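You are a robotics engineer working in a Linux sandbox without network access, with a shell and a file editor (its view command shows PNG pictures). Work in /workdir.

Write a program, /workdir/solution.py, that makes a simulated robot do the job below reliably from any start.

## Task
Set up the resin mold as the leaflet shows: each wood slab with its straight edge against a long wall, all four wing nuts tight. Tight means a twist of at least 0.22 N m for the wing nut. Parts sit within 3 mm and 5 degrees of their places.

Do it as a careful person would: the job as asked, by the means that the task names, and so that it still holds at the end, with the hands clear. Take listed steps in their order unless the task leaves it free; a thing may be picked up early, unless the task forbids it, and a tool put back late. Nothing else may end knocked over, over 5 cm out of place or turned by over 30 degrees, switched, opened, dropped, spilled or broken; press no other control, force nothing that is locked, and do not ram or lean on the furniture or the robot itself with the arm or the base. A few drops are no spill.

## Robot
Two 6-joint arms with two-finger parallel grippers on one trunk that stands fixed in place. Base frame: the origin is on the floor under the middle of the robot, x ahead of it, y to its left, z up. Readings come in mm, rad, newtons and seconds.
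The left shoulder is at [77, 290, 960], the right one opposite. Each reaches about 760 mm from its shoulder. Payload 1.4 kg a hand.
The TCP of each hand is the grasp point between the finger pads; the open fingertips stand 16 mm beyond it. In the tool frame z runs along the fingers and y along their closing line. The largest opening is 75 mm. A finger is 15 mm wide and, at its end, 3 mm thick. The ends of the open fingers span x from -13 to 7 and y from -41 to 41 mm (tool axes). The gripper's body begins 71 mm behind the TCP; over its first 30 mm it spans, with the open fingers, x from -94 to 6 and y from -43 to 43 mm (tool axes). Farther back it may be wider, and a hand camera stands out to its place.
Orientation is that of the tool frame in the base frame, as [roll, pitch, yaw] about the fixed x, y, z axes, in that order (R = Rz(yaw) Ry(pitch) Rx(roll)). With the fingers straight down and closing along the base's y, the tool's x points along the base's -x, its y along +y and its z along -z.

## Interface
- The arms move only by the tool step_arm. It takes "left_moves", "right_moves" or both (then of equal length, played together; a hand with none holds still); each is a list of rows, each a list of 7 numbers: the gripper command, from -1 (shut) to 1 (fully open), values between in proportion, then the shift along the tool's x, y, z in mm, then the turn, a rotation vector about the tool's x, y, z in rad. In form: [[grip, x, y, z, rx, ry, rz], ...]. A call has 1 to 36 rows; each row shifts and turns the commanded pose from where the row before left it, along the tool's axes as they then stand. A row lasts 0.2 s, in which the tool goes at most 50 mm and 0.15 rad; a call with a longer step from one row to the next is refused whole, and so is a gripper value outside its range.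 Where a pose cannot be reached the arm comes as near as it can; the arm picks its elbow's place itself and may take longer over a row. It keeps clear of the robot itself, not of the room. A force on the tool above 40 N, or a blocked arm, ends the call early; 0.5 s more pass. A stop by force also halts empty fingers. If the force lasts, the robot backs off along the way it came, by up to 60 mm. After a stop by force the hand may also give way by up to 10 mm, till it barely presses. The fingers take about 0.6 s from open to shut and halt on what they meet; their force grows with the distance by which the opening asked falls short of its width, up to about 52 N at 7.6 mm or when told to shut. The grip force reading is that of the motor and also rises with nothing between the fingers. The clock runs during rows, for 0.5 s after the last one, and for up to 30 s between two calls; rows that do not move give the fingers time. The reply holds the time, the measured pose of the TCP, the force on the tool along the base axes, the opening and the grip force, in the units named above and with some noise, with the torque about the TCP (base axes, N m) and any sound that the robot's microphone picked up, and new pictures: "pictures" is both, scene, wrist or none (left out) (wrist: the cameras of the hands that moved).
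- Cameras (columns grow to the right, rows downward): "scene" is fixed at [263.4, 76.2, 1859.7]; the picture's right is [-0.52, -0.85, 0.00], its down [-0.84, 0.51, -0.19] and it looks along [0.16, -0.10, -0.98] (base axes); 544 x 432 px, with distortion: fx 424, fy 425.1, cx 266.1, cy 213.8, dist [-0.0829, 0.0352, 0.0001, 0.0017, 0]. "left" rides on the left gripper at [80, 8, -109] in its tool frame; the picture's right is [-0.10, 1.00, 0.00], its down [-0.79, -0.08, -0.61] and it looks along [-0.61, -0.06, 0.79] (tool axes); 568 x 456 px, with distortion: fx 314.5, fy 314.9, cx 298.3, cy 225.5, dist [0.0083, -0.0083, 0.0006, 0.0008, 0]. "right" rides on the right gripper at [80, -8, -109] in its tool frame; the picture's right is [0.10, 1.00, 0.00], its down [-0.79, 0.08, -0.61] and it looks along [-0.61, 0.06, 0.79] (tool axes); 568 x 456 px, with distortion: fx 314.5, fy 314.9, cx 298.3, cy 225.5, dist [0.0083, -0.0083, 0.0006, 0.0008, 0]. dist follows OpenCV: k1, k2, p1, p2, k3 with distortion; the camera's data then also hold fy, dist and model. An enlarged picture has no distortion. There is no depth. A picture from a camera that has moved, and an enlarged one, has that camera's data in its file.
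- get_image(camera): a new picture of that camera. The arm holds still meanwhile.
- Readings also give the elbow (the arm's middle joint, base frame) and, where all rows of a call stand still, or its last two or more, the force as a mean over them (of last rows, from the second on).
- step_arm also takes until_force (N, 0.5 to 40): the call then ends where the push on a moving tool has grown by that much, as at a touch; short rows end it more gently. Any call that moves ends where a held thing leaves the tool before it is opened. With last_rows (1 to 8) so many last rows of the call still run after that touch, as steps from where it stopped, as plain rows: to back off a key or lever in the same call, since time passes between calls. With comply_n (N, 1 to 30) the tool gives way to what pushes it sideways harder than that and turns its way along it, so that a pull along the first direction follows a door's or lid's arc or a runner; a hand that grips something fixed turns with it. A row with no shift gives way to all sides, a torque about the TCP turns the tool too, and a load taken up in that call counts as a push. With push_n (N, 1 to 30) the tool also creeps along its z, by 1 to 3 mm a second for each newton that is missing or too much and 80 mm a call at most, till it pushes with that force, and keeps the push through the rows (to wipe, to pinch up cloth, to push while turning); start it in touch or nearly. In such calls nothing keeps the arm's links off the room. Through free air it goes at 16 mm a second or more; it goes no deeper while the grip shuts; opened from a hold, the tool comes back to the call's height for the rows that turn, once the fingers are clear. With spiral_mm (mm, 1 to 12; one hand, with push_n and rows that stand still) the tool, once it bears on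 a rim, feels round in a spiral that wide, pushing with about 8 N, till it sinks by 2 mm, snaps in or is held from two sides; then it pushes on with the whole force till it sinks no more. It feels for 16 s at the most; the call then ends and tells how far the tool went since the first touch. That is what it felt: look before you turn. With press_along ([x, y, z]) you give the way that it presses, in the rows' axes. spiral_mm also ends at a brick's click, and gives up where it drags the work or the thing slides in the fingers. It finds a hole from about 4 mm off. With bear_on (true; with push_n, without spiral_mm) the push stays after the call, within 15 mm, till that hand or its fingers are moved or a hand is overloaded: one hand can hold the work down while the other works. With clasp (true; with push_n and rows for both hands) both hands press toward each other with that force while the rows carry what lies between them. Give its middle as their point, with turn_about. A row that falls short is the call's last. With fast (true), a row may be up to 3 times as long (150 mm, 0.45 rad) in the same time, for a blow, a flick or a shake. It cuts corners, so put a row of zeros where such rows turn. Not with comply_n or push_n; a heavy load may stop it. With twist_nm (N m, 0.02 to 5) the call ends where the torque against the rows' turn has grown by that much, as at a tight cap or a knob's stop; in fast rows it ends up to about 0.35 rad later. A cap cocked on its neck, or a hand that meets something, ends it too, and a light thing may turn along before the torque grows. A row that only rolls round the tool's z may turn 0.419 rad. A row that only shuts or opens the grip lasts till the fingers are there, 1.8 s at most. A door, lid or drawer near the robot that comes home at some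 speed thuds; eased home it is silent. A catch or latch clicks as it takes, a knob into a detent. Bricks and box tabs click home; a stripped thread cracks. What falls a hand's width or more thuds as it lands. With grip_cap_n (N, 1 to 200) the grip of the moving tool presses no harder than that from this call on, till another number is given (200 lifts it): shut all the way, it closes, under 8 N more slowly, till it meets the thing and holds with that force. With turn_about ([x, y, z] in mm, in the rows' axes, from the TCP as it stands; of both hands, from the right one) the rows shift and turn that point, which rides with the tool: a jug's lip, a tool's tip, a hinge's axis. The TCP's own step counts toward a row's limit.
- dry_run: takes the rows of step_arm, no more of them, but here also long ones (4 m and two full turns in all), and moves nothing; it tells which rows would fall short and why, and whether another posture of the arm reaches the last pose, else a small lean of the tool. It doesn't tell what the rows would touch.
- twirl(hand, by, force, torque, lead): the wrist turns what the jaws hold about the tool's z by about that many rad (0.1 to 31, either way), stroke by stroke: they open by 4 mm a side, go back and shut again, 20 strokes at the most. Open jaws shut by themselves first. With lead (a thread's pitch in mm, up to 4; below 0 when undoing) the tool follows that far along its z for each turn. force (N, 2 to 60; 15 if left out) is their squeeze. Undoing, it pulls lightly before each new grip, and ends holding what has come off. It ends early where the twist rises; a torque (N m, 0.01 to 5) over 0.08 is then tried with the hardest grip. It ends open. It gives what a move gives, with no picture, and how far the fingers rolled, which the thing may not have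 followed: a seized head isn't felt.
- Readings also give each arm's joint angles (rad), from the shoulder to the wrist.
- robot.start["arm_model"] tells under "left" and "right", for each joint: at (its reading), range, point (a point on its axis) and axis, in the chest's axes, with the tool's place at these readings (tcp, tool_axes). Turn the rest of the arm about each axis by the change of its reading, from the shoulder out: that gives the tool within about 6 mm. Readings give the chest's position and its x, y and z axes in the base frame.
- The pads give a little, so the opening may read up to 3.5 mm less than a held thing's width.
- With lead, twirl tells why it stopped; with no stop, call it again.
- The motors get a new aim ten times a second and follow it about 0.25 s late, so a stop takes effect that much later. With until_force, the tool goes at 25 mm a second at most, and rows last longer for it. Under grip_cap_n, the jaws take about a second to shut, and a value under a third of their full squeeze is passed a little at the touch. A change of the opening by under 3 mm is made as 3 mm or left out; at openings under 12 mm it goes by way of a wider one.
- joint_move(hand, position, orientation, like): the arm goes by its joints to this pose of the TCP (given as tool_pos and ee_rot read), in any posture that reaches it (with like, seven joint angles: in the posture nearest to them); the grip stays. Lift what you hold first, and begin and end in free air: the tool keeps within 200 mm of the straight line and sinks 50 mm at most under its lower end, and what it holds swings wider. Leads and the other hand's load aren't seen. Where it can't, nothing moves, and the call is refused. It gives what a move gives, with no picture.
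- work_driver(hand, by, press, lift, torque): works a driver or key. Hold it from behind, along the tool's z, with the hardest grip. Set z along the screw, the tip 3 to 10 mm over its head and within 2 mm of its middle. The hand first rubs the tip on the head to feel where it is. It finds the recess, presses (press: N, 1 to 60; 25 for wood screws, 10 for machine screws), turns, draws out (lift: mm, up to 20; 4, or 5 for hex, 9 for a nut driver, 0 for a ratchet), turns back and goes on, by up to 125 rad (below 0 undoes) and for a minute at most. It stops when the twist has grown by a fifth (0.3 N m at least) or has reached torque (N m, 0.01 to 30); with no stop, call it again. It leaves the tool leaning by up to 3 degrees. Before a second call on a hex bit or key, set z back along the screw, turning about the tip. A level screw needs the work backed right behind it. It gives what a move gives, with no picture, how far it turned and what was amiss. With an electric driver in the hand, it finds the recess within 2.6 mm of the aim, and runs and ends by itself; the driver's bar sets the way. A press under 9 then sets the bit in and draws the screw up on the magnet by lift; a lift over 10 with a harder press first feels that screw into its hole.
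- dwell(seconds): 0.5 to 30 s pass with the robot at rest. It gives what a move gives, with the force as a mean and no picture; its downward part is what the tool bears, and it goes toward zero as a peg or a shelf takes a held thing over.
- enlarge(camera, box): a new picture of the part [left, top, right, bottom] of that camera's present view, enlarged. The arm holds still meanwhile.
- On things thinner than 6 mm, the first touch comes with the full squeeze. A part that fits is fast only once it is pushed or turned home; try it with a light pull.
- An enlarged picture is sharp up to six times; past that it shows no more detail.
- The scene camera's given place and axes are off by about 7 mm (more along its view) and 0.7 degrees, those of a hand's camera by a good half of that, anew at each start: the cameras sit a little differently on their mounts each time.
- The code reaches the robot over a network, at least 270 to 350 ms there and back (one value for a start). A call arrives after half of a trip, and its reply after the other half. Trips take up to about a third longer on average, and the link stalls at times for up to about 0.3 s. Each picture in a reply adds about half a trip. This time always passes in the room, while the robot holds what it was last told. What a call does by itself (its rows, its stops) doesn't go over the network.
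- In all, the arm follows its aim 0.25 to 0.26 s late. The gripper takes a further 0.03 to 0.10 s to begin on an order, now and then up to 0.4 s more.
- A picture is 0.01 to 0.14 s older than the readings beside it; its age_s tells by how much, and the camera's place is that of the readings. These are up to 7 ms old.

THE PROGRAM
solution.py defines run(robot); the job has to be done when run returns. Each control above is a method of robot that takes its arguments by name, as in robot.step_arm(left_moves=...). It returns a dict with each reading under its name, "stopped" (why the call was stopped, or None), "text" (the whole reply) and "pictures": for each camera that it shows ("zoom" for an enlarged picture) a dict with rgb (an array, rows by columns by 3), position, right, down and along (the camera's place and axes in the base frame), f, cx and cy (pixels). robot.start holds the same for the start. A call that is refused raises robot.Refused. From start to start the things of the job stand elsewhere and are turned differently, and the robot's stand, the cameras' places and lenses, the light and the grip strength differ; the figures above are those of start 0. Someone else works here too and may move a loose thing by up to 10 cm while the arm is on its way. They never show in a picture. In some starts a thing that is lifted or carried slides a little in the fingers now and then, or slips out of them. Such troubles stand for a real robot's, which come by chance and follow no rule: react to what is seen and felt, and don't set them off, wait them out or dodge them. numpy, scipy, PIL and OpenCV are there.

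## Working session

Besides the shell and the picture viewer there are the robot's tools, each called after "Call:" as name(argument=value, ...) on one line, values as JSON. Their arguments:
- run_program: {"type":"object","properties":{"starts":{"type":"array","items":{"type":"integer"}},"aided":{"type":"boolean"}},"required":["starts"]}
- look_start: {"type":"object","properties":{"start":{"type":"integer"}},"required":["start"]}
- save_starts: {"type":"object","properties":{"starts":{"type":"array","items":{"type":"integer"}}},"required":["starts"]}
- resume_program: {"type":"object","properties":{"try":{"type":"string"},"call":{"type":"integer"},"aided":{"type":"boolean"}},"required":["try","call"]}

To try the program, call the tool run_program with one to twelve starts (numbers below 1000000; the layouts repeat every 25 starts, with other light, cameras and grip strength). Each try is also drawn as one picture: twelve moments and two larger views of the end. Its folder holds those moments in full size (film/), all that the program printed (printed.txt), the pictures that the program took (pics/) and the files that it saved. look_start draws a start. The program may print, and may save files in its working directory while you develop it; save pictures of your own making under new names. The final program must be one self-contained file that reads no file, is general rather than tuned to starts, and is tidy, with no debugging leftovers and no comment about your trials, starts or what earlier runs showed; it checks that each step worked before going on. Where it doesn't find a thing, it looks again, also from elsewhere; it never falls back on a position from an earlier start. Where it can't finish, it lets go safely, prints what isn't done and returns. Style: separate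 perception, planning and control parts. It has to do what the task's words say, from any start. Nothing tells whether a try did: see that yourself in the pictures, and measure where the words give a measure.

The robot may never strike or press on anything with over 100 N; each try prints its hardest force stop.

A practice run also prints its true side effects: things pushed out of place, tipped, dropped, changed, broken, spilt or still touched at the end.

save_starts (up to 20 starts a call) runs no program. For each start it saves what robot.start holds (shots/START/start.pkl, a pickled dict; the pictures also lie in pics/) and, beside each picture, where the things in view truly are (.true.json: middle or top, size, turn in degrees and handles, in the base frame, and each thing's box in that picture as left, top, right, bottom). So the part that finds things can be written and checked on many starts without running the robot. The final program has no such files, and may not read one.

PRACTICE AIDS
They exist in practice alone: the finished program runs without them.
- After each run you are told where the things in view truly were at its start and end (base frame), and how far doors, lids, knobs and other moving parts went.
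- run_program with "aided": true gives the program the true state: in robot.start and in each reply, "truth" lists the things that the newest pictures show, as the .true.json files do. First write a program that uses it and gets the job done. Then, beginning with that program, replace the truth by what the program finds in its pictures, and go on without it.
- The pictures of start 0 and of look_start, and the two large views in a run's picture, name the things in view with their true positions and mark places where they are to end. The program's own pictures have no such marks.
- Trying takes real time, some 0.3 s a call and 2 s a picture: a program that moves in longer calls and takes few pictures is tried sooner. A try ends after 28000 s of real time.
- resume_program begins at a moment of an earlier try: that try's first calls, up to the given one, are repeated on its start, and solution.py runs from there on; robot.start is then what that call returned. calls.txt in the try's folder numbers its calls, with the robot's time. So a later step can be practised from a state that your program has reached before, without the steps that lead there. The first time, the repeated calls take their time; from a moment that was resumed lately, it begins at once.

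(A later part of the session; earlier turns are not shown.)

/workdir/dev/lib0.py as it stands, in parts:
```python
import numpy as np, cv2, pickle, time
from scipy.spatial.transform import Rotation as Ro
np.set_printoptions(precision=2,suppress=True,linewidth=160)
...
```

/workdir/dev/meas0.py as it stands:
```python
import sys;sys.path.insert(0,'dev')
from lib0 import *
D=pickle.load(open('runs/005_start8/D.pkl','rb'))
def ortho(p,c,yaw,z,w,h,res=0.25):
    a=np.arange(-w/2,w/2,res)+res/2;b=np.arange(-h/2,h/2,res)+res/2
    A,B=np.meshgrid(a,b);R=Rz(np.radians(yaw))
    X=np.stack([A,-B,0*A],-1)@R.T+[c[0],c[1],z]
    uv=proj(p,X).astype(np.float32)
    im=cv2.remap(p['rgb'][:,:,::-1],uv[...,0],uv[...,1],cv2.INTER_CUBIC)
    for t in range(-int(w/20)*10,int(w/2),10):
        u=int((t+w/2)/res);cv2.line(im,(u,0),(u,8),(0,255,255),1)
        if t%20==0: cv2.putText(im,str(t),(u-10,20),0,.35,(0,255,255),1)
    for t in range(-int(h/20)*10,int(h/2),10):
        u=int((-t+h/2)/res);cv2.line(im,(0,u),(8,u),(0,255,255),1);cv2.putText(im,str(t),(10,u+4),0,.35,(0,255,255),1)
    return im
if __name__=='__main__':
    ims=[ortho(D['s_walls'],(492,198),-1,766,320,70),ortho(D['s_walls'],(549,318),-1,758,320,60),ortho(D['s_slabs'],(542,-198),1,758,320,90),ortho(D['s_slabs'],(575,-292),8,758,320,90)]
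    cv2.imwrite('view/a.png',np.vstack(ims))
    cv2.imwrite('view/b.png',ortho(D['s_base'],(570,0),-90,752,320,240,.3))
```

Call:
run_program(starts=[0,9,10,16,18,22], aided=true)

```text
start 0: the program ran to its end; ended at 235 s after 132 calls; force stops 0; side effects: none; picture: runs/007_start0/film.png
truly, at the start (base frame, mm): long mold wall middle [564.0, 175.0, 753.0], turned 1.0 degrees; short mold wall middle [365.0, 108.0, 753.0], turned 4.0 degrees; walnut slab middle [578.0, -194.0, 749.0], turned -5.0 degrees; clamp bar middle [507.0, 347.0, 749.0], turned 84.0 degrees; long mold wall middle [618.0, 266.0, 753.0], turned 1.0 degrees; short mold wall middle [414.0, -144.0, 753.0], turned -11.0 degrees; maple slab middle [502.0, -312.0, 749.0], turned -2.0 degrees; clamp bar middle [569.0, 426.0, 749.0], turned -103.0 degrees; wing nut middle [392.0, -433.0, 750.0], turned -129.0 degrees; wing nut middle [446.0, -442.0, 750.0], turned 84.0 degrees; wing nut middle [490.0, -385.0, 750.0], turned 96.0 degrees; wing nut middle [709.0, -273.0, 750.0], turned 104.0 degrees; mold base middle [570.0, 0.0, 772.0], turned -90.0 degrees
truly, at the end (base frame, mm): long mold wall middle [564.0, 175.0, 753.0], turned 1.0 degrees; short mold wall middle [365.0, 108.0, 753.0], turned 4.0 degrees; walnut slab middle [578.0, -194.0, 749.0], turned -5.0 degrees; clamp bar middle [507.0, 347.0, 749.0], turned 84.0 degrees; long mold wall middle [618.0, 266.0, 753.0], turned 1.0 degrees; short mold wall middle [414.0, -144.0, 753.0], turned -11.0 degrees; maple slab middle [502.0, -312.0, 749.0], turned -2.0 degrees; clamp bar middle [569.0, 426.0, 749.0], turned -103.0 degrees; wing nut middle [392.0, -433.0, 750.0], turned -129.0 degrees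; wing nut middle [446.0, -442.0, 750.0], turned 84.0 degrees; wing nut middle [490.0, -385.0, 750.0], turned 96.0 degrees; wing nut middle [709.0, -273.0, 750.0], turned 104.0 degrees

start 9: the program ran to its end; ended at 214 s after 133 calls; force stops 0; side effects: none; picture: runs/007_start9/film.png
truly, at the start (base frame, mm): long mold wall middle [565.0, 259.0, 753.0], turned 2.0 degrees; short mold wall middle [387.0, 249.0, 753.0], turned 7.0 degrees; walnut slab middle [490.0, -151.0, 749.0], turned 5.0 degrees; clamp bar middle [461.0, 549.0, 749.0], turned -99.0 degrees; long mold wall middle [609.0, 316.0, 753.0], turned 3.0 degrees; short mold wall middle [372.0, 74.0, 753.0], turned -11.0 degrees; maple slab middle [612.0, -244.0, 749.0], turned 1.0 degrees; clamp bar middle [617.0, 412.0, 749.0], turned -121.0 degrees; wing nut middle [397.0, -333.0, 750.0], turned 25.0 degrees; wing nut middle [563.0, -306.0, 750.0], turned 161.0 degrees; wing nut middle [509.0, -408.0, 750.0], turned 56.0 degrees; wing nut middle [617.0, -415.0, 750.0], turned 107.0 degrees; mold base middle [570.0, 50.0, 772.0], turned -90.0 degrees
truly, at the end (base frame, mm): long mold wall middle [565.0, 259.0, 753.0], turned 2.0 degrees; short mold wall middle [387.0, 249.0, 753.0], turned 7.0 degrees; walnut slab middle [490.0, -151.0, 749.0], turned 5.0 degrees; clamp bar middle [461.0, 549.0, 749.0], turned -99.0 degrees; long mold wall middle [609.0, 316.0, 753.0], turned 3.0 degrees; short mold wall middle [372.0, 74.0, 753.0], turned -11.0 degrees; maple slab middle [612.0, -244.0, 749.0], turned 1.0 degrees; clamp bar middle [617.0, 412.0, 749.0], turned -121.0 degrees; wing nut middle [397.0, -333.0, 750.0], turned 25.0 degrees; wing nut middle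 [563.0, -306.0, 750.0], turned 161.0 degrees; wing nut middle [509.0, -408.0, 750.0], turned 56.0 degrees; wing nut middle [617.0, -415.0, 750.0], turned 107.0 degrees

start 10: the program ran to its end; ended at 227 s after 132 calls; force stops 0; side effects: none; picture: runs/007_start10/film.png
truly, at the start (base frame, mm): long mold wall middle [607.0, 182.0, 753.0], turned 4.0 degrees; short mold wall middle [413.0, 159.0, 753.0], turned -32.0 degrees; walnut slab middle [535.0, -201.0, 749.0], turned -2.0 degrees; clamp bar middle [488.0, 310.0, 749.0], turned -89.0 degrees; long mold wall middle [617.0, 244.0, 753.0], turned 4.0 degrees; short mold wall middle [388.0, -37.0, 753.0], turned -12.0 degrees; maple slab middle [514.0, -285.0, 749.0], turned -172.0 degrees; clamp bar middle [633.0, 399.0, 749.0], turned 12.0 degrees; wing nut middle [419.0, -360.0, 750.0], turned 110.0 degrees; wing nut middle [511.0, -370.0, 750.0], turned 45.0 degrees; wing nut middle [460.0, -391.0, 750.0], turned -84.0 degrees; wing nut middle [688.0, -369.0, 750.0], turned 64.0 degrees; mold base middle [570.0, 0.0, 772.0], turned -90.0 degrees
truly, at the end (base frame, mm): long mold wall middle [607.0, 182.0, 753.0], turned 4.0 degrees; short mold wall middle [413.0, 159.0, 753.0], turned -32.0 degrees; walnut slab middle [535.0, -201.0, 749.0], turned -2.0 degrees; clamp bar middle [488.0, 310.0, 749.0], turned -89.0 degrees; long mold wall middle [617.0, 244.0, 753.0], turned 4.0 degrees; short mold wall middle [388.0, -37.0, 753.0], turned -12.0 degrees; maple slab middle [514.0, -285.0, 749.0], turned -172.0 degrees; clamp bar middle [633.0, 399.0, 749.0], turned 12.0 degrees; wing nut middle [419.0, -360.0, 750.0], turned 110.0 degrees; wing nut middle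 [511.0, -370.0, 750.0], turned 45.0 degrees; wing nut middle [460.0, -391.0, 750.0], turned -84.0 degrees; wing nut middle [688.0, -369.0, 750.0], turned 64.0 degrees

start 16: the program ran to its end; ended at 233 s after 132 calls; force stops 0; side effects: none; picture: runs/007_start16/film.png
truly, at the start (base frame, mm): long mold wall middle [554.0, 198.0, 753.0], turned -2.0 degrees; short mold wall middle [374.0, 88.0, 753.0], turned 10.0 degrees; walnut slab middle [536.0, -198.0, 749.0], turned 3.0 degrees; clamp bar middle [556.0, 315.0, 749.0], turned -90.0 degrees; long mold wall middle [526.0, 264.0, 753.0], turned 0.0 degrees; short mold wall middle [400.0, -128.0, 753.0], turned -3.0 degrees; maple slab middle [478.0, -305.0, 749.0], turned -15.0 degrees; clamp bar middle [672.0, 430.0, 749.0], turned -148.0 degrees; wing nut middle [417.0, -479.0, 750.0], turned -152.0 degrees; wing nut middle [521.0, -431.0, 750.0], turned -105.0 degrees; wing nut middle [687.0, -356.0, 750.0], turned 21.0 degrees; wing nut middle [751.0, -314.0, 750.0], turned -135.0 degrees; mold base middle [570.0, 0.0, 772.0], turned -90.0 degrees
truly, at the end (base frame, mm): long mold wall middle [554.0, 198.0, 753.0], turned -2.0 degrees; short mold wall middle [374.0, 88.0, 753.0], turned 10.0 degrees; walnut slab middle [536.0, -198.0, 749.0], turned 3.0 degrees; clamp bar middle [556.0, 315.0, 749.0], turned -90.0 degrees; long mold wall middle [526.0, 264.0, 753.0], turned 0.0 degrees; short mold wall middle [400.0, -128.0, 753.0], turned -3.0 degrees; maple slab middle [478.0, -305.0, 749.0], turned -15.0 degrees; clamp bar middle [672.0, 430.0, 749.0], turned -148.0 degrees; wing nut middle [417.0, -479.0, 750.0], turned -152.0 degrees; wing nut middle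 [521.0, -431.0, 750.0], turned -105.0 degrees; wing nut middle [687.0, -356.0, 750.0], turned 21.0 degrees; wing nut middle [751.0, -314.0, 750.0], turned -135.0 degrees

start 18: the program ran to its end; ended at 233 s after 132 calls; force stops 0; side effects: none; picture: runs/007_start18/film.png
truly, at the start (base frame, mm): long mold wall middle [515.0, 264.0, 753.0], turned 16.0 degrees; short mold wall middle [403.0, 126.0, 753.0], turned 7.0 degrees; walnut slab middle [559.0, -138.0, 749.0], turned -4.0 degrees; clamp bar middle [504.0, 527.0, 749.0], turned 71.0 degrees; long mold wall middle [534.0, 345.0, 753.0], turned 1.0 degrees; short mold wall middle [399.0, -57.0, 753.0], turned -1.0 degrees; maple slab middle [553.0, -231.0, 749.0], turned 5.0 degrees; clamp bar middle [605.0, 411.0, 749.0], turned -97.0 degrees; wing nut middle [407.0, -313.0, 750.0], turned -80.0 degrees; wing nut middle [492.0, -424.0, 750.0], turned 150.0 degrees; wing nut middle [557.0, -401.0, 750.0], turned -148.0 degrees; wing nut middle [566.0, -335.0, 750.0], turned -63.0 degrees; mold base middle [570.0, 50.0, 772.0], turned -90.0 degrees
truly, at the end (base frame, mm): long mold wall middle [515.0, 264.0, 753.0], turned 16.0 degrees; short mold wall middle [403.0, 126.0, 753.0], turned 7.0 degrees; walnut slab middle [559.0, -138.0, 749.0], turned -4.0 degrees; clamp bar middle [504.0, 527.0, 749.0], turned 71.0 degrees; long mold wall middle [534.0, 345.0, 753.0], turned 1.0 degrees; short mold wall middle [399.0, -57.0, 753.0], turned -1.0 degrees; maple slab middle [553.0, -231.0, 749.0], turned 5.0 degrees; clamp bar middle [605.0, 411.0, 749.0], turned -97.0 degrees; wing nut middle [492.0, -424.0, 750.0], turned 150.0 degrees; wing nut middle [557.0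, -401.0, 750.0], turned -148.0 degrees

start 22: the program ran to its end; ended at 223 s after 132 calls; force stops 0; side effects: none; picture: runs/007_start22/film.png
truly, at the start (base frame, mm): long mold wall middle [566.0, 196.0, 753.0], turned 0.0 degrees; short mold wall middle [388.0, 139.0, 753.0], turned 1.0 degrees; walnut slab middle [521.0, -206.0, 749.0], turned -1.0 degrees; clamp bar middle [589.0, 340.0, 749.0], turned 77.0 degrees; long mold wall middle [561.0, 262.0, 753.0], turned 0.0 degrees; short mold wall middle [365.0, -91.0, 753.0], turned -5.0 degrees; maple slab middle [477.0, -293.0, 749.0], turned -9.0 degrees; clamp bar middle [451.0, 451.0, 749.0], turned 63.0 degrees; wing nut middle [428.0, -426.0, 750.0], turned -165.0 degrees; wing nut middle [483.0, -383.0, 750.0], turned -91.0 degrees; wing nut middle [597.0, -377.0, 750.0], turned 138.0 degrees; wing nut middle [638.0, -423.0, 750.0], turned -176.0 degrees
truly, at the end (base frame, mm): long mold wall middle [566.0, 196.0, 753.0], turned 0.0 degrees; short mold wall middle [388.0, 139.0, 753.0], turned 1.0 degrees; walnut slab middle [521.0, -206.0, 749.0], turned -1.0 degrees; clamp bar middle [589.0, 340.0, 749.0], turned 77.0 degrees; long mold wall middle [561.0, 262.0, 753.0], turned 0.0 degrees; short mold wall middle [365.0, -91.0, 753.0], turned -5.0 degrees; maple slab middle [477.0, -293.0, 749.0], turned -9.0 degrees; clamp bar middle [451.0, 451.0, 749.0], turned 63.0 degrees; wing nut middle [428.0, -426.0, 750.0], turned -165.0 degrees; wing nut middle [483.0, -383.0, 750.0], turned -91.0 degrees; wing nut middle [597.0, -377.0, 750.0], turned 138.0 degrees; wing nut middle [638.0, -423.0, 750.0], turned -176.0 degrees
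```

```bash
cd /workdir; df -h . | tail -1; du -sh runs
```

```text
/dev/vda        252G  1.7G   80G   3% /
272M	runs
```

```bash
cd /workdir; cat > dev/data.py <<'E'
import pickle,cv2,numpy as np,json,glob,re
def load(s,run='007'):
    D=pickle.load(open(f'/workdir/runs/{run}_start{s}/D.pkl','rb'))
    for d in D: d['rgb']=cv2.imdecode(d['rgb'],1)
    return D
def truth(s):
    th={}
    for c in ['scene','left','right']:
        for t in json.load(open(f'/workdir/shots/{s%25}/pics/000_{c}.true.json'))['things']:
            th[(t['name'],tuple(t['centre']))]=t
    return list(th.values())
def sheet(ims,cols,sc=1,out='a'):
    ims=[cv2.resize(i,None,fx=sc,fy=sc,interpolation=cv2.INTER_AREA if sc<1 else cv2.INTER_CUBIC) for i in ims]
    ims=[np.dstack([i]*3) if i.ndim==2 else i for i in ims]
    H=max(i.shape[0] for i in ims);W=max(i.shape[1] for i in ims)
    ims=[np.pad(i,((0,H-i.shape[0]),(0,W-i.shape[1]),(0,0))) for i in ims]
    while len(ims)%cols: ims.append(np.zeros((H,W,3),np.uint8))
    cv2.imwrite('/workdir/view/'+out+'.png',np.vstack([np.hstack(ims[i:i+cols]) for i in range(0,len(ims),cols)])[:,:,::-1])
E
python3 - <<'E'
import sys;sys.path.insert(0,'dev')
from data import *
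ims=[]
for s in [18,9,10,22]:
    D=load(s);ims+=[D[1]['rgb'],D[5]['rgb'],D[6]['rgb'],D[12]['rgb']]
sheet(ims,4,.72)
E
```

```text
(no output)
```

View /workdir/view/a.png

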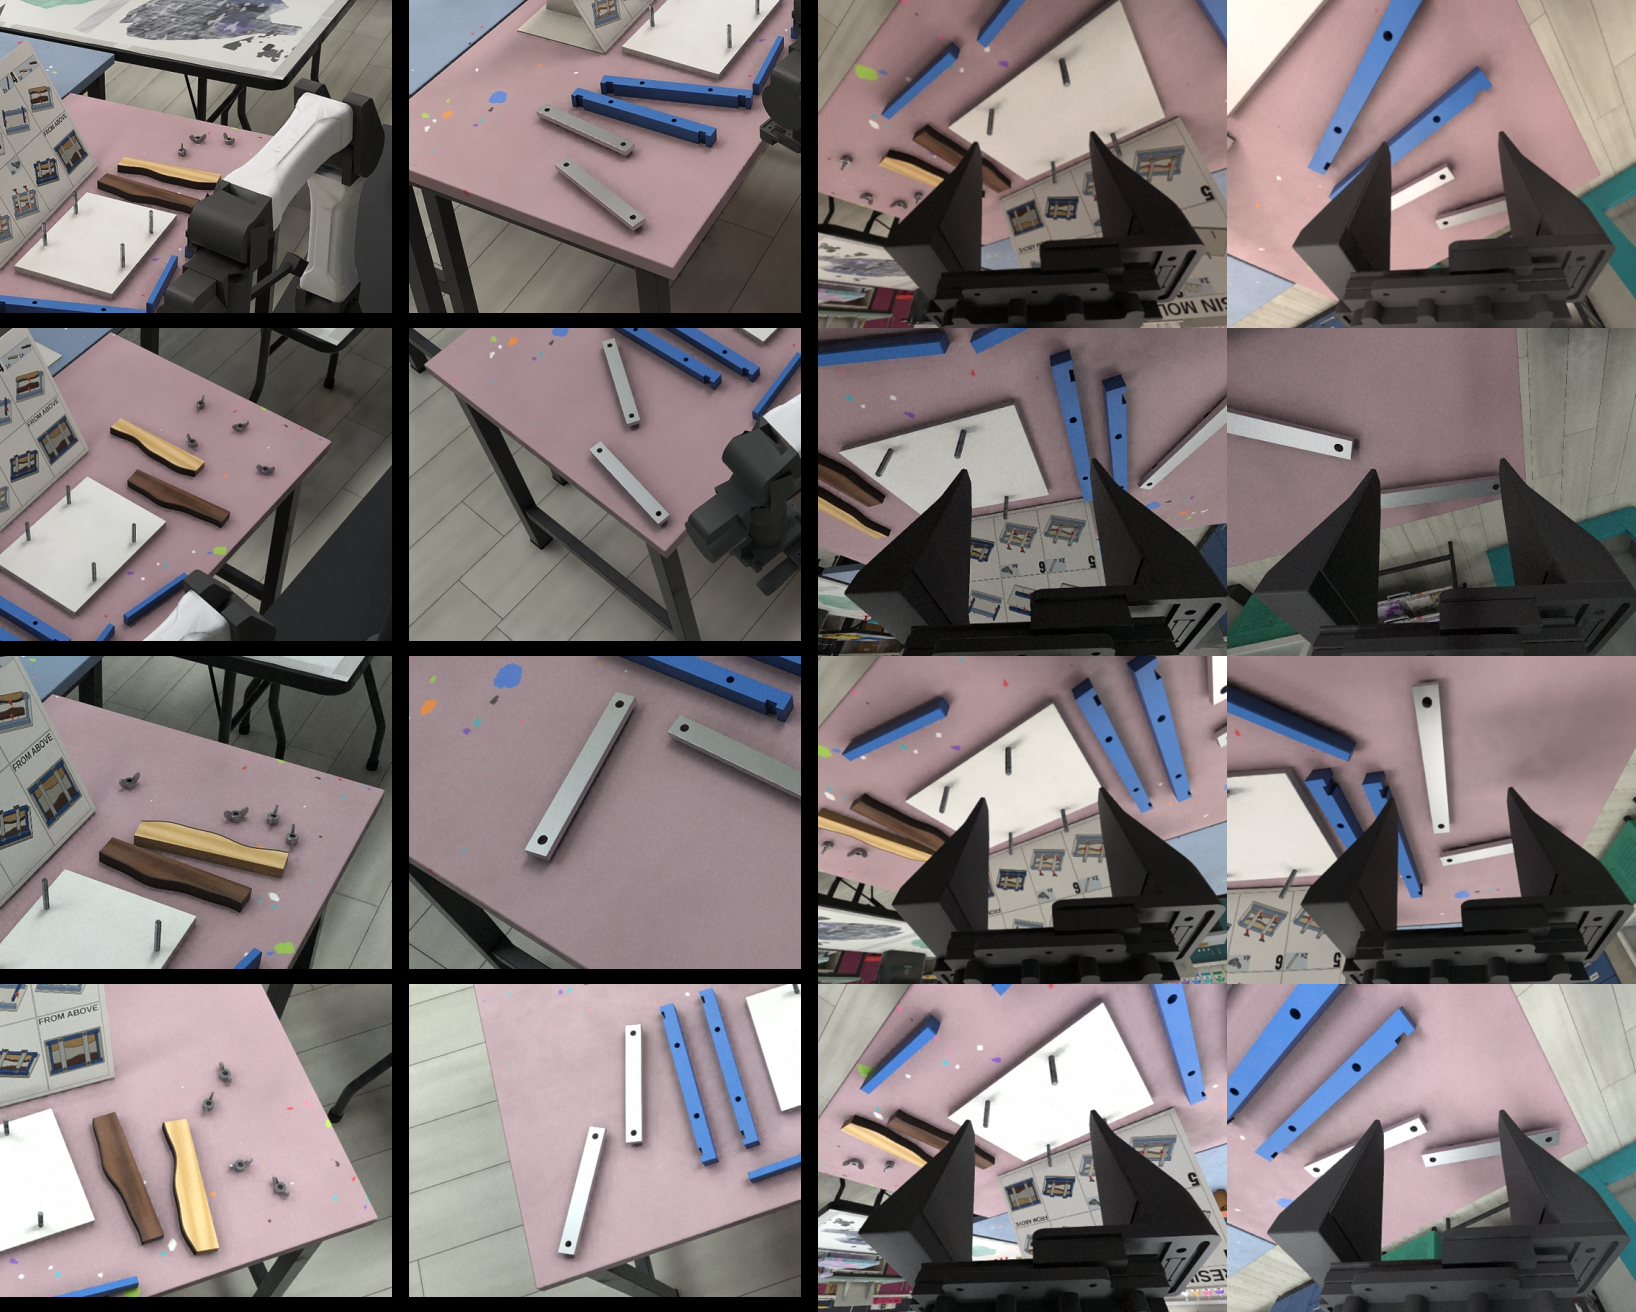

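```bash
cd /workdir; mkdir -p src; cat > src/a_geometry.py <<'E'
"""Sets up the resin mold: long walls, short walls, slabs, clamp bars and wing nuts.

Lengths are in mm, angles in rad unless a name says otherwise, poses are 4 x 4 matrices.
The parts of this file: geometry, models, perception, planning, control, the job.
"""
import itertools

import cv2
import numpy as np
from scipy import ndimage
from scipy.spatial.transform import Rotation

# ======================================================================================
# Geometry
# ======================================================================================
inv = np.linalg.inv
norm = np.linalg.norm
rad = np.radians
UP = np.array([0.0, 0.0, 1.0])


def rot(vector):
    return cv2.Rodrigues(np.asarray(vector, float))[0]


def rotvec(matrix):
    return Rotation.from_matrix(matrix[:3, :3]).as_rotvec()


def rot_x(angle):
    c, s = np.cos(angle), np.sin(angle)
    return np.array([[1, 0, 0], [0, c, -s], [0, s, c]])


def rot_y(angle):
    c, s = np.cos(angle), np.sin(angle)
    return np.array([[c, 0, s], [0, 1, 0], [-s, 0, c]])


def rot_z(angle):
    c, s = np.cos(angle), np.sin(angle)
    return np.array([[c, -s, 0], [s, c, 0], [0, 0, 1]])


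def pose(rotation=np.eye(3), position=(0, 0, 0)):
    out = np.eye(4)
    out[:3, :3], out[:3, 3] = rotation, position
    return out


def flat(x, y, z, yaw=0.0):
    return pose(rot_z(yaw), (x, y, z))


def yaw_of(frame):
    return np.arctan2(frame[1, 0], frame[0, 0])


def wrap(angle, period=2 * np.pi):
    return (angle + period / 2) % period - period / 2


def apply(frame, points):
    return np.asarray(points, float) @ frame[:3, :3].T + frame[:3, 3]


def shifted(frame, step):
    return pose(frame[:3, :3], frame[:3, 3] + step)


def raised(frame, height):
    return shifted(frame, UP * height)


def turned(frame, vector, pivot):
    """The frame, turned by a rotation vector about a point."""
    turn = rot(vector)
    return pose(turn @ frame[:3, :3], turn @ (frame[:3, 3] - pivot) + pivot)


def nudged(frame, twist):
    return pose(rot(twist[3:]) @ frame[:3, :3], frame[:3, 3] + twist[:3])


def difference(frame, origin):
    """The twist that nudges origin to frame."""
    return np.r_[frame[:3, 3] - origin[:3, 3], rotvec(frame[:3, :3] @ origin[:3, :3].T)]


def blend(start, end, share):
    return nudged(start, share * difference(end, start))


def spread(shift, turn_deg):
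    """Six standard deviations of a pose, from one or three values for each half."""
    return np.r_[np.ones(3) * shift, rad(np.ones(3) * turn_deg)]


def rectangle(length, width):
    return np.array([[-1, -1], [1, -1], [1, 1], [-1, 1]]) * [length / 2, width / 2]


def circle(x, y, radius, count=12):
    angles = np.arange(count) * 2 * np.pi / count
    return np.c_[x + radius * np.cos(angles), y + radius * np.sin(angles)]


def at_height(points, z):
    return np.c_[points, np.full(len(points), float(z))]


def prism(outline, low, high):
    return np.vstack([at_height(outline, low), at_height(outline, high)])


class Solid:
    """The convex hull of some points."""

    def __init__(self, corners):
        self.corners = np.asarray(corners, float)
        planes = np.unique(ConvexHull(self.corners).equations.round(4), axis=0)
        self.normals, self.offsets = planes[:, :3], planes[:, 3]

    def distance(self, points):
        """About how far the points are outside; negative inside."""
        return (points @ self.normals.T + self.offsets).max(axis=-1)

    def hides(self, eye, points, margin):
        """Whether the solid, grown by the margin, lies between the eye and each point."""
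        start = self.normals @ eye + self.offsets - margin
        rate = (points - eye) @ self.normals.T
        crossing = -start / np.where(np.abs(rate) < 1e-9, 1e-9, rate)
        enter = np.where(rate < 0, crossing, 0).max(axis=1)
        leave = np.where(rate >= 0, crossing, 1).min(axis=1)
        return enter < np.minimum(leave, 1)

E
sed -i 's/^from scipy.spatial.transform import Rotation/from scipy.spatial import ConvexHull\nfrom scipy.spatial.transform import Rotation/' src/a_geometry.py
python3 - <<'E'
import sys;sys.path.insert(0,'/workdir/dev')
from meas0 import *
from scipy.ndimage import gaussian_filter1d
# slab profiles: distances from the straight edge
for name,c,yaw in [('walnut',(542,-198),1),('maple',(575,-292),8)]:
    im=ortho(D['s_slabs'],c,yaw,758,320,90).astype(np.float32)
    g=cv2.GaussianBlur(im,(0,0),1.5)
    xs=np.arange(-105,106,10);out=[]
    for x in xs:
        col=g[:,int((x+160)/.25)];d=np.linalg.norm(np.gradient(col,axis=0),axis=1);y=45-np.arange(len(d))*.25
        pk=[(round(y[i],1),round(float(d[i]),1)) for i in range(30,len(d)-2) if d[i]>d[i-1] and d[i]>=d[i+1] and d[i]>2.2]
        print(name,x,[(float(a),b) for a,b in pk])
E
```

```text
walnut -105 [(6.5, 4.0), (4.2, 2.5), (1.8, 14.0), (0.8, 9.1), (-1.5, 3.0), (-33.2, 14.7), (-37.8, 2.4), (-40.0, 3.2)]
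walnut -95 [(8.2, 3.4), (6.2, 3.7), (4.2, 2.6), (2.0, 2.4), (1.0, 22.2), (-0.2, 17.4), (-2.8, 3.0), (-33.5, 10.3)]
walnut -85 [(10.8, 2.7), (8.8, 3.2), (7.0, 2.9), (6.0, 2.7), (4.8, 2.2), (1.5, 22.6), (0.0, 18.0), (-2.5, 3.2), (-33.2, 15.8), (-34.2, 2.8), (-37.0, 2.4), (-39.5, 2.5)]
walnut -75 [(11.5, 2.2), (9.0, 3.9), (7.2, 3.5), (2.5, 22.3), (1.0, 16.4), (-1.5, 4.8), (-33.5, 12.9), (-39.2, 3.1), (-42.8, 2.3)]
walnut -65 [(9.2, 2.8), (7.5, 3.2), (3.5, 23.3), (2.2, 16.2), (-0.5, 4.7), (-33.2, 11.4), (-39.8, 2.4)]
walnut -55 [(9.2, 4.4), (4.0, 24.4), (2.8, 15.9), (0.0, 5.6), (-31.8, 2.5), (-33.5, 7.7), (-37.8, 6.8)]
walnut -45 [(9.0, 3.2), (7.0, 3.0), (4.2, 21.6), (3.0, 14.0), (1.8, 2.3), (0.2, 7.9), (-33.2, 11.4), (-38.8, 2.6), (-43.0, 6.5)]
walnut -35 [(13.5, 2.2), (9.8, 3.8), (4.8, 23.4), (3.2, 15.2), (2.0, 2.7), (0.8, 7.9), (-32.2, 3.0), (-33.5, 13.5)]
walnut -25 [(14.0, 3.3), (11.0, 3.0), (9.2, 2.3), (6.0, 20.9), (4.2, 14.7), (2.8, 2.2), (1.5, 8.0), (-33.2, 12.0), (-37.5, 2.7)]
walnut -15 [(16.2, 3.0), (14.5, 3.7), (12.2, 3.1), (8.8, 20.0), (6.2, 14.8), (5.0, 3.6), (3.5, 9.6), (-33.2, 11.9)]
walnut -5 [(16.8, 3.7), (15.2, 2.6), (11.8, 19.9), (9.0, 15.5), (7.8, 4.7), (6.5, 12.8), (5.2, 2.4), (-33.5, 9.3), (-40.0, 2.6)]
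walnut 5 [(20.0, 3.2), (18.0, 3.8), (16.0, 2.2), (14.8, 23.0), (12.2, 14.9), (9.5, 8.8), (-32.5, 2.6), (-33.5, 9.2)]
walnut 15 [(22.8, 2.3), (21.0, 3.8), (16.2, 23.3), (14.8, 15.5), (12.0, 8.1), (-25.0, 2.3), (-32.2, 2.8), (-33.2, 12.1), (-38.2, 2.7), (-39.8, 2.7)]
walnut 25 [(25.2, 2.5), (23.8, 2.4), (20.2, 3.6), (16.2, 22.6), (15.2, 13.3), (14.2, 2.6), (12.8, 8.3), (-24.8, 3.0), (-33.8, 8.1)]
walnut 35 [(21.5, 2.6), (18.0, 3.2), (14.8, 10.2), (12.0, 9.2), (-33.5, 7.0), (-38.2, 2.5)]
walnut 45 [(17.5, 3.7), (15.5, 2.4), (13.0, 9.3), (10.2, 8.9), (-32.5, 2.4), (-33.5, 8.4), (-38.8, 2.8), (-40.0, 2.6)]
walnut 55 [(18.0, 2.4), (15.5, 3.8), (10.8, 10.3), (8.0, 9.1), (-24.2, 2.4), (-32.5, 2.9), (-33.8, 6.8)]
walnut 65 [(16.2, 2.5), (14.0, 2.7), (9.8, 15.6), (8.8, 5.6), (6.5, 9.3), (-32.8, 4.1), (-33.8, 6.4), (-37.2, 2.4)]
walnut 75 [(16.2, 3.0), (13.5, 3.2), (12.0, 2.6), (9.0, 19.8), (8.0, 10.5), (5.5, 10.0), (-33.5, 8.4), (-39.0, 2.7)]
walnut 85 [(35.8, 2.8), (16.0, 2.6), (13.5, 3.0), (12.0, 2.6), (8.5, 19.4), (7.2, 9.7), (6.2, 2.6), (5.0, 9.7), (-32.8, 3.2), (-33.8, 6.2), (-39.0, 2.2)]
walnut 95 [(13.8, 3.4), (11.8, 3.5), (7.2, 11.5), (4.0, 9.6), (-33.5, 10.1), (-34.5, 2.9), (-39.2, 3.0)]
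walnut 105 [(6.2, 2.7), (5.0, 30.3), (2.5, 9.4), (-33.5, 23.2)]
maple -105 [(17.5, 3.1), (14.8, 3.4), (11.5, 2.5), (9.2, 23.1), (5.2, 13.8), (3.8, 4.4), (2.5, 39.3), (1.2, 6.8), (-4.5, 2.3), (-7.8, 2.2), (-25.0, 2.3), (-30.8, 3.1), (-32.0, 27.2), (-33.5, 3.4), (-37.0, 3.0), (-39.5, 2.3)]
maple -95 [(21.0, 2.3), (18.8, 3.6), (17.0, 3.5), (12.8, 28.9), (11.2, 2.7), (8.5, 13.6), (7.0, 6.1), (5.8, 43.5), (4.5, 7.5), (-6.2, 2.9), (-19.8, 2.2), (-30.8, 5.5), (-32.0, 30.2), (-33.2, 5.0), (-35.8, 2.6)]
maple -85 [(20.8, 3.2), (18.8, 4.3), (17.2, 3.2), (15.5, 26.7), (14.0, 2.3), (11.8, 14.9), (10.2, 5.5), (9.2, 45.2), (7.8, 5.4), (-5.5, 2.3), (-28.5, 2.8), (-31.0, 4.0), (-32.2, 25.8)]
maple -75 [(23.0, 3.9), (20.8, 2.9), (17.0, 27.3), (16.0, 2.5), (14.0, 14.3), (12.8, 4.7), (11.2, 49.4), (10.0, 6.3), (-8.8, 2.3), (-21.2, 2.4), (-28.2, 2.2), (-32.2, 26.2), (-35.2, 2.4), (-36.5, 2.9)]
maple -65 [(22.2, 4.7), (20.5, 2.6), (17.2, 24.5), (14.8, 13.0), (13.2, 3.9), (12.0, 52.5), (10.8, 5.5), (-7.5, 2.5), (-23.0, 2.9), (-28.0, 2.4), (-29.2, 2.3), (-32.5, 23.7), (-33.8, 4.5), (-38.5, 2.4)]
maple -55 [(23.5, 3.5), (20.5, 3.1), (18.8, 3.4), (16.5, 25.2), (14.2, 13.8), (13.0, 4.1), (11.8, 51.1), (10.5, 5.7), (7.2, 2.2), (-5.8, 2.4), (-22.8, 2.2), (-24.0, 2.3), (-32.5, 22.5), (-38.2, 2.2)]
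maple -45 [(20.0, 3.7), (18.5, 3.0), (15.5, 24.4), (13.2, 13.4), (12.0, 5.7), (10.5, 51.1), (9.5, 5.1), (-6.2, 2.7), (-24.0, 2.7), (-26.5, 2.7), (-30.2, 2.4), (-31.5, 3.8), (-32.8, 26.7), (-34.0, 4.5), (-36.5, 2.9), (-40.0, 2.4)]
maple -35 [(22.5, 3.7), (20.2, 3.6), (17.8, 3.7), (16.2, 2.6), (14.8, 24.2), (12.2, 12.8), (11.0, 6.0), (9.8, 50.8), (8.5, 8.0), (-2.2, 2.2), (-6.8, 2.5), (-24.2, 2.8), (-31.5, 4.3), (-32.8, 24.0), (-39.2, 3.1)]
maple -25 [(19.8, 4.3), (16.8, 2.3), (14.8, 23.8), (12.0, 14.0), (10.8, 5.1), (9.5, 51.5), (8.2, 4.8), (-1.8, 2.2), (-6.8, 2.4), (-25.8, 2.9), (-31.8, 4.9), (-32.8, 20.5)]
maple -15 [(21.2, 2.8), (18.5, 4.4), (14.5, 26.1), (12.0, 13.5), (10.5, 7.4), (9.2, 50.3), (8.0, 6.8), (-26.2, 2.8), (-31.8, 5.2), (-33.0, 25.4), (-34.2, 6.0), (-36.5, 2.5), (-40.0, 2.3)]
maple -5 [(20.0, 3.7), (18.5, 3.3), (17.0, 2.4), (13.5, 25.9), (11.2, 13.0), (10.0, 8.9), (8.8, 54.8), (7.5, 9.0), (-27.0, 2.5), (-33.0, 23.1), (-37.0, 2.2), (-39.2, 2.7), (-40.0, 2.5)]
maple 5 [(19.8, 2.9), (17.0, 3.5), (15.0, 2.9), (11.5, 24.7), (10.0, 13.2), (8.8, 5.3), (7.5, 49.3), (6.2, 4.3), (-2.8, 2.6), (-25.5, 2.6), (-27.5, 2.3), (-33.2, 18.0)]
maple 15 [(13.0, 2.6), (11.8, 2.8), (8.5, 25.0), (7.2, 13.0), (6.0, 3.9), (5.0, 51.3), (3.8, 5.4), (-1.5, 2.7), (-26.2, 2.5), (-29.5, 2.6), (-33.2, 22.0), (-34.5, 5.2), (-36.8, 2.8)]
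maple 25 [(11.0, 3.3), (9.5, 2.7), (5.2, 24.3), (4.0, 11.7), (2.8, 5.4), (1.5, 49.9), (0.2, 5.6), (-2.5, 3.0), (-4.8, 2.5), (-31.0, 2.5), (-32.2, 3.8), (-33.2, 19.2), (-34.5, 4.3), (-39.5, 2.5)]
maple 35 [(11.2, 2.3), (9.0, 2.8), (6.8, 4.3), (2.5, 25.2), (0.8, 13.9), (-0.5, 5.4), (-1.8, 47.9), (-3.0, 7.6), (-5.2, 2.3), (-27.2, 2.4), (-28.2, 2.5), (-33.5, 17.2)]
maple 45 [(8.0, 2.7), (6.0, 5.0), (2.2, 2.9), (1.2, 25.4), (-1.2, 13.7), (-2.5, 4.4), (-3.8, 48.0), (-5.0, 5.5), (-27.8, 2.3), (-29.2, 2.2), (-33.8, 24.7), (-35.0, 5.5), (-37.2, 2.2), (-41.0, 2.4)]
maple 55 [(9.2, 2.9), (7.2, 4.0), (4.8, 2.6), (1.5, 24.1), (-1.8, 12.9), (-3.2, 5.1), (-4.5, 46.0), (-5.8, 6.1), (-29.2, 2.7), (-33.8, 18.4), (-39.5, 2.2)]
maple 65 [(8.2, 3.9), (6.2, 3.2), (4.5, 2.5), (3.0, 25.7), (1.8, 3.2), (-0.8, 12.2), (-2.2, 3.7), (-3.5, 46.4), (-4.8, 6.7), (-31.2, 3.1), (-32.8, 3.5), (-33.8, 19.0), (-38.8, 2.8)]
maple 75 [(12.5, 3.3), (9.8, 4.3), (4.8, 26.6), (0.8, 14.2), (-0.5, 5.7), (-1.8, 54.0), (-3.0, 7.4), (-32.0, 2.6), (-34.0, 23.9), (-35.2, 7.0), (-37.2, 2.9)]
maple 85 [(13.8, 2.7), (10.5, 3.6), (8.8, 2.9), (6.0, 25.7), (5.0, 2.6), (2.5, 11.7), (1.2, 6.4), (0.0, 46.0), (-1.5, 4.5), (-4.2, 2.3), (-31.8, 2.6), (-34.0, 16.8), (-39.8, 2.8)]
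maple 95 [(11.8, 4.1), (10.0, 3.7), (6.8, 25.7), (3.5, 12.5), (2.0, 5.0), (1.0, 53.7), (-0.5, 5.2), (-29.8, 2.9), (-32.2, 2.7), (-34.2, 10.6), (-36.8, 2.4)]
maple 105 [(6.2, 3.4), (5.0, 42.5), (3.8, 8.7), (2.8, 5.4), (1.5, 46.6), (0.0, 5.2), (-26.2, 2.4), (-31.0, 3.0), (-34.2, 8.2)]
```

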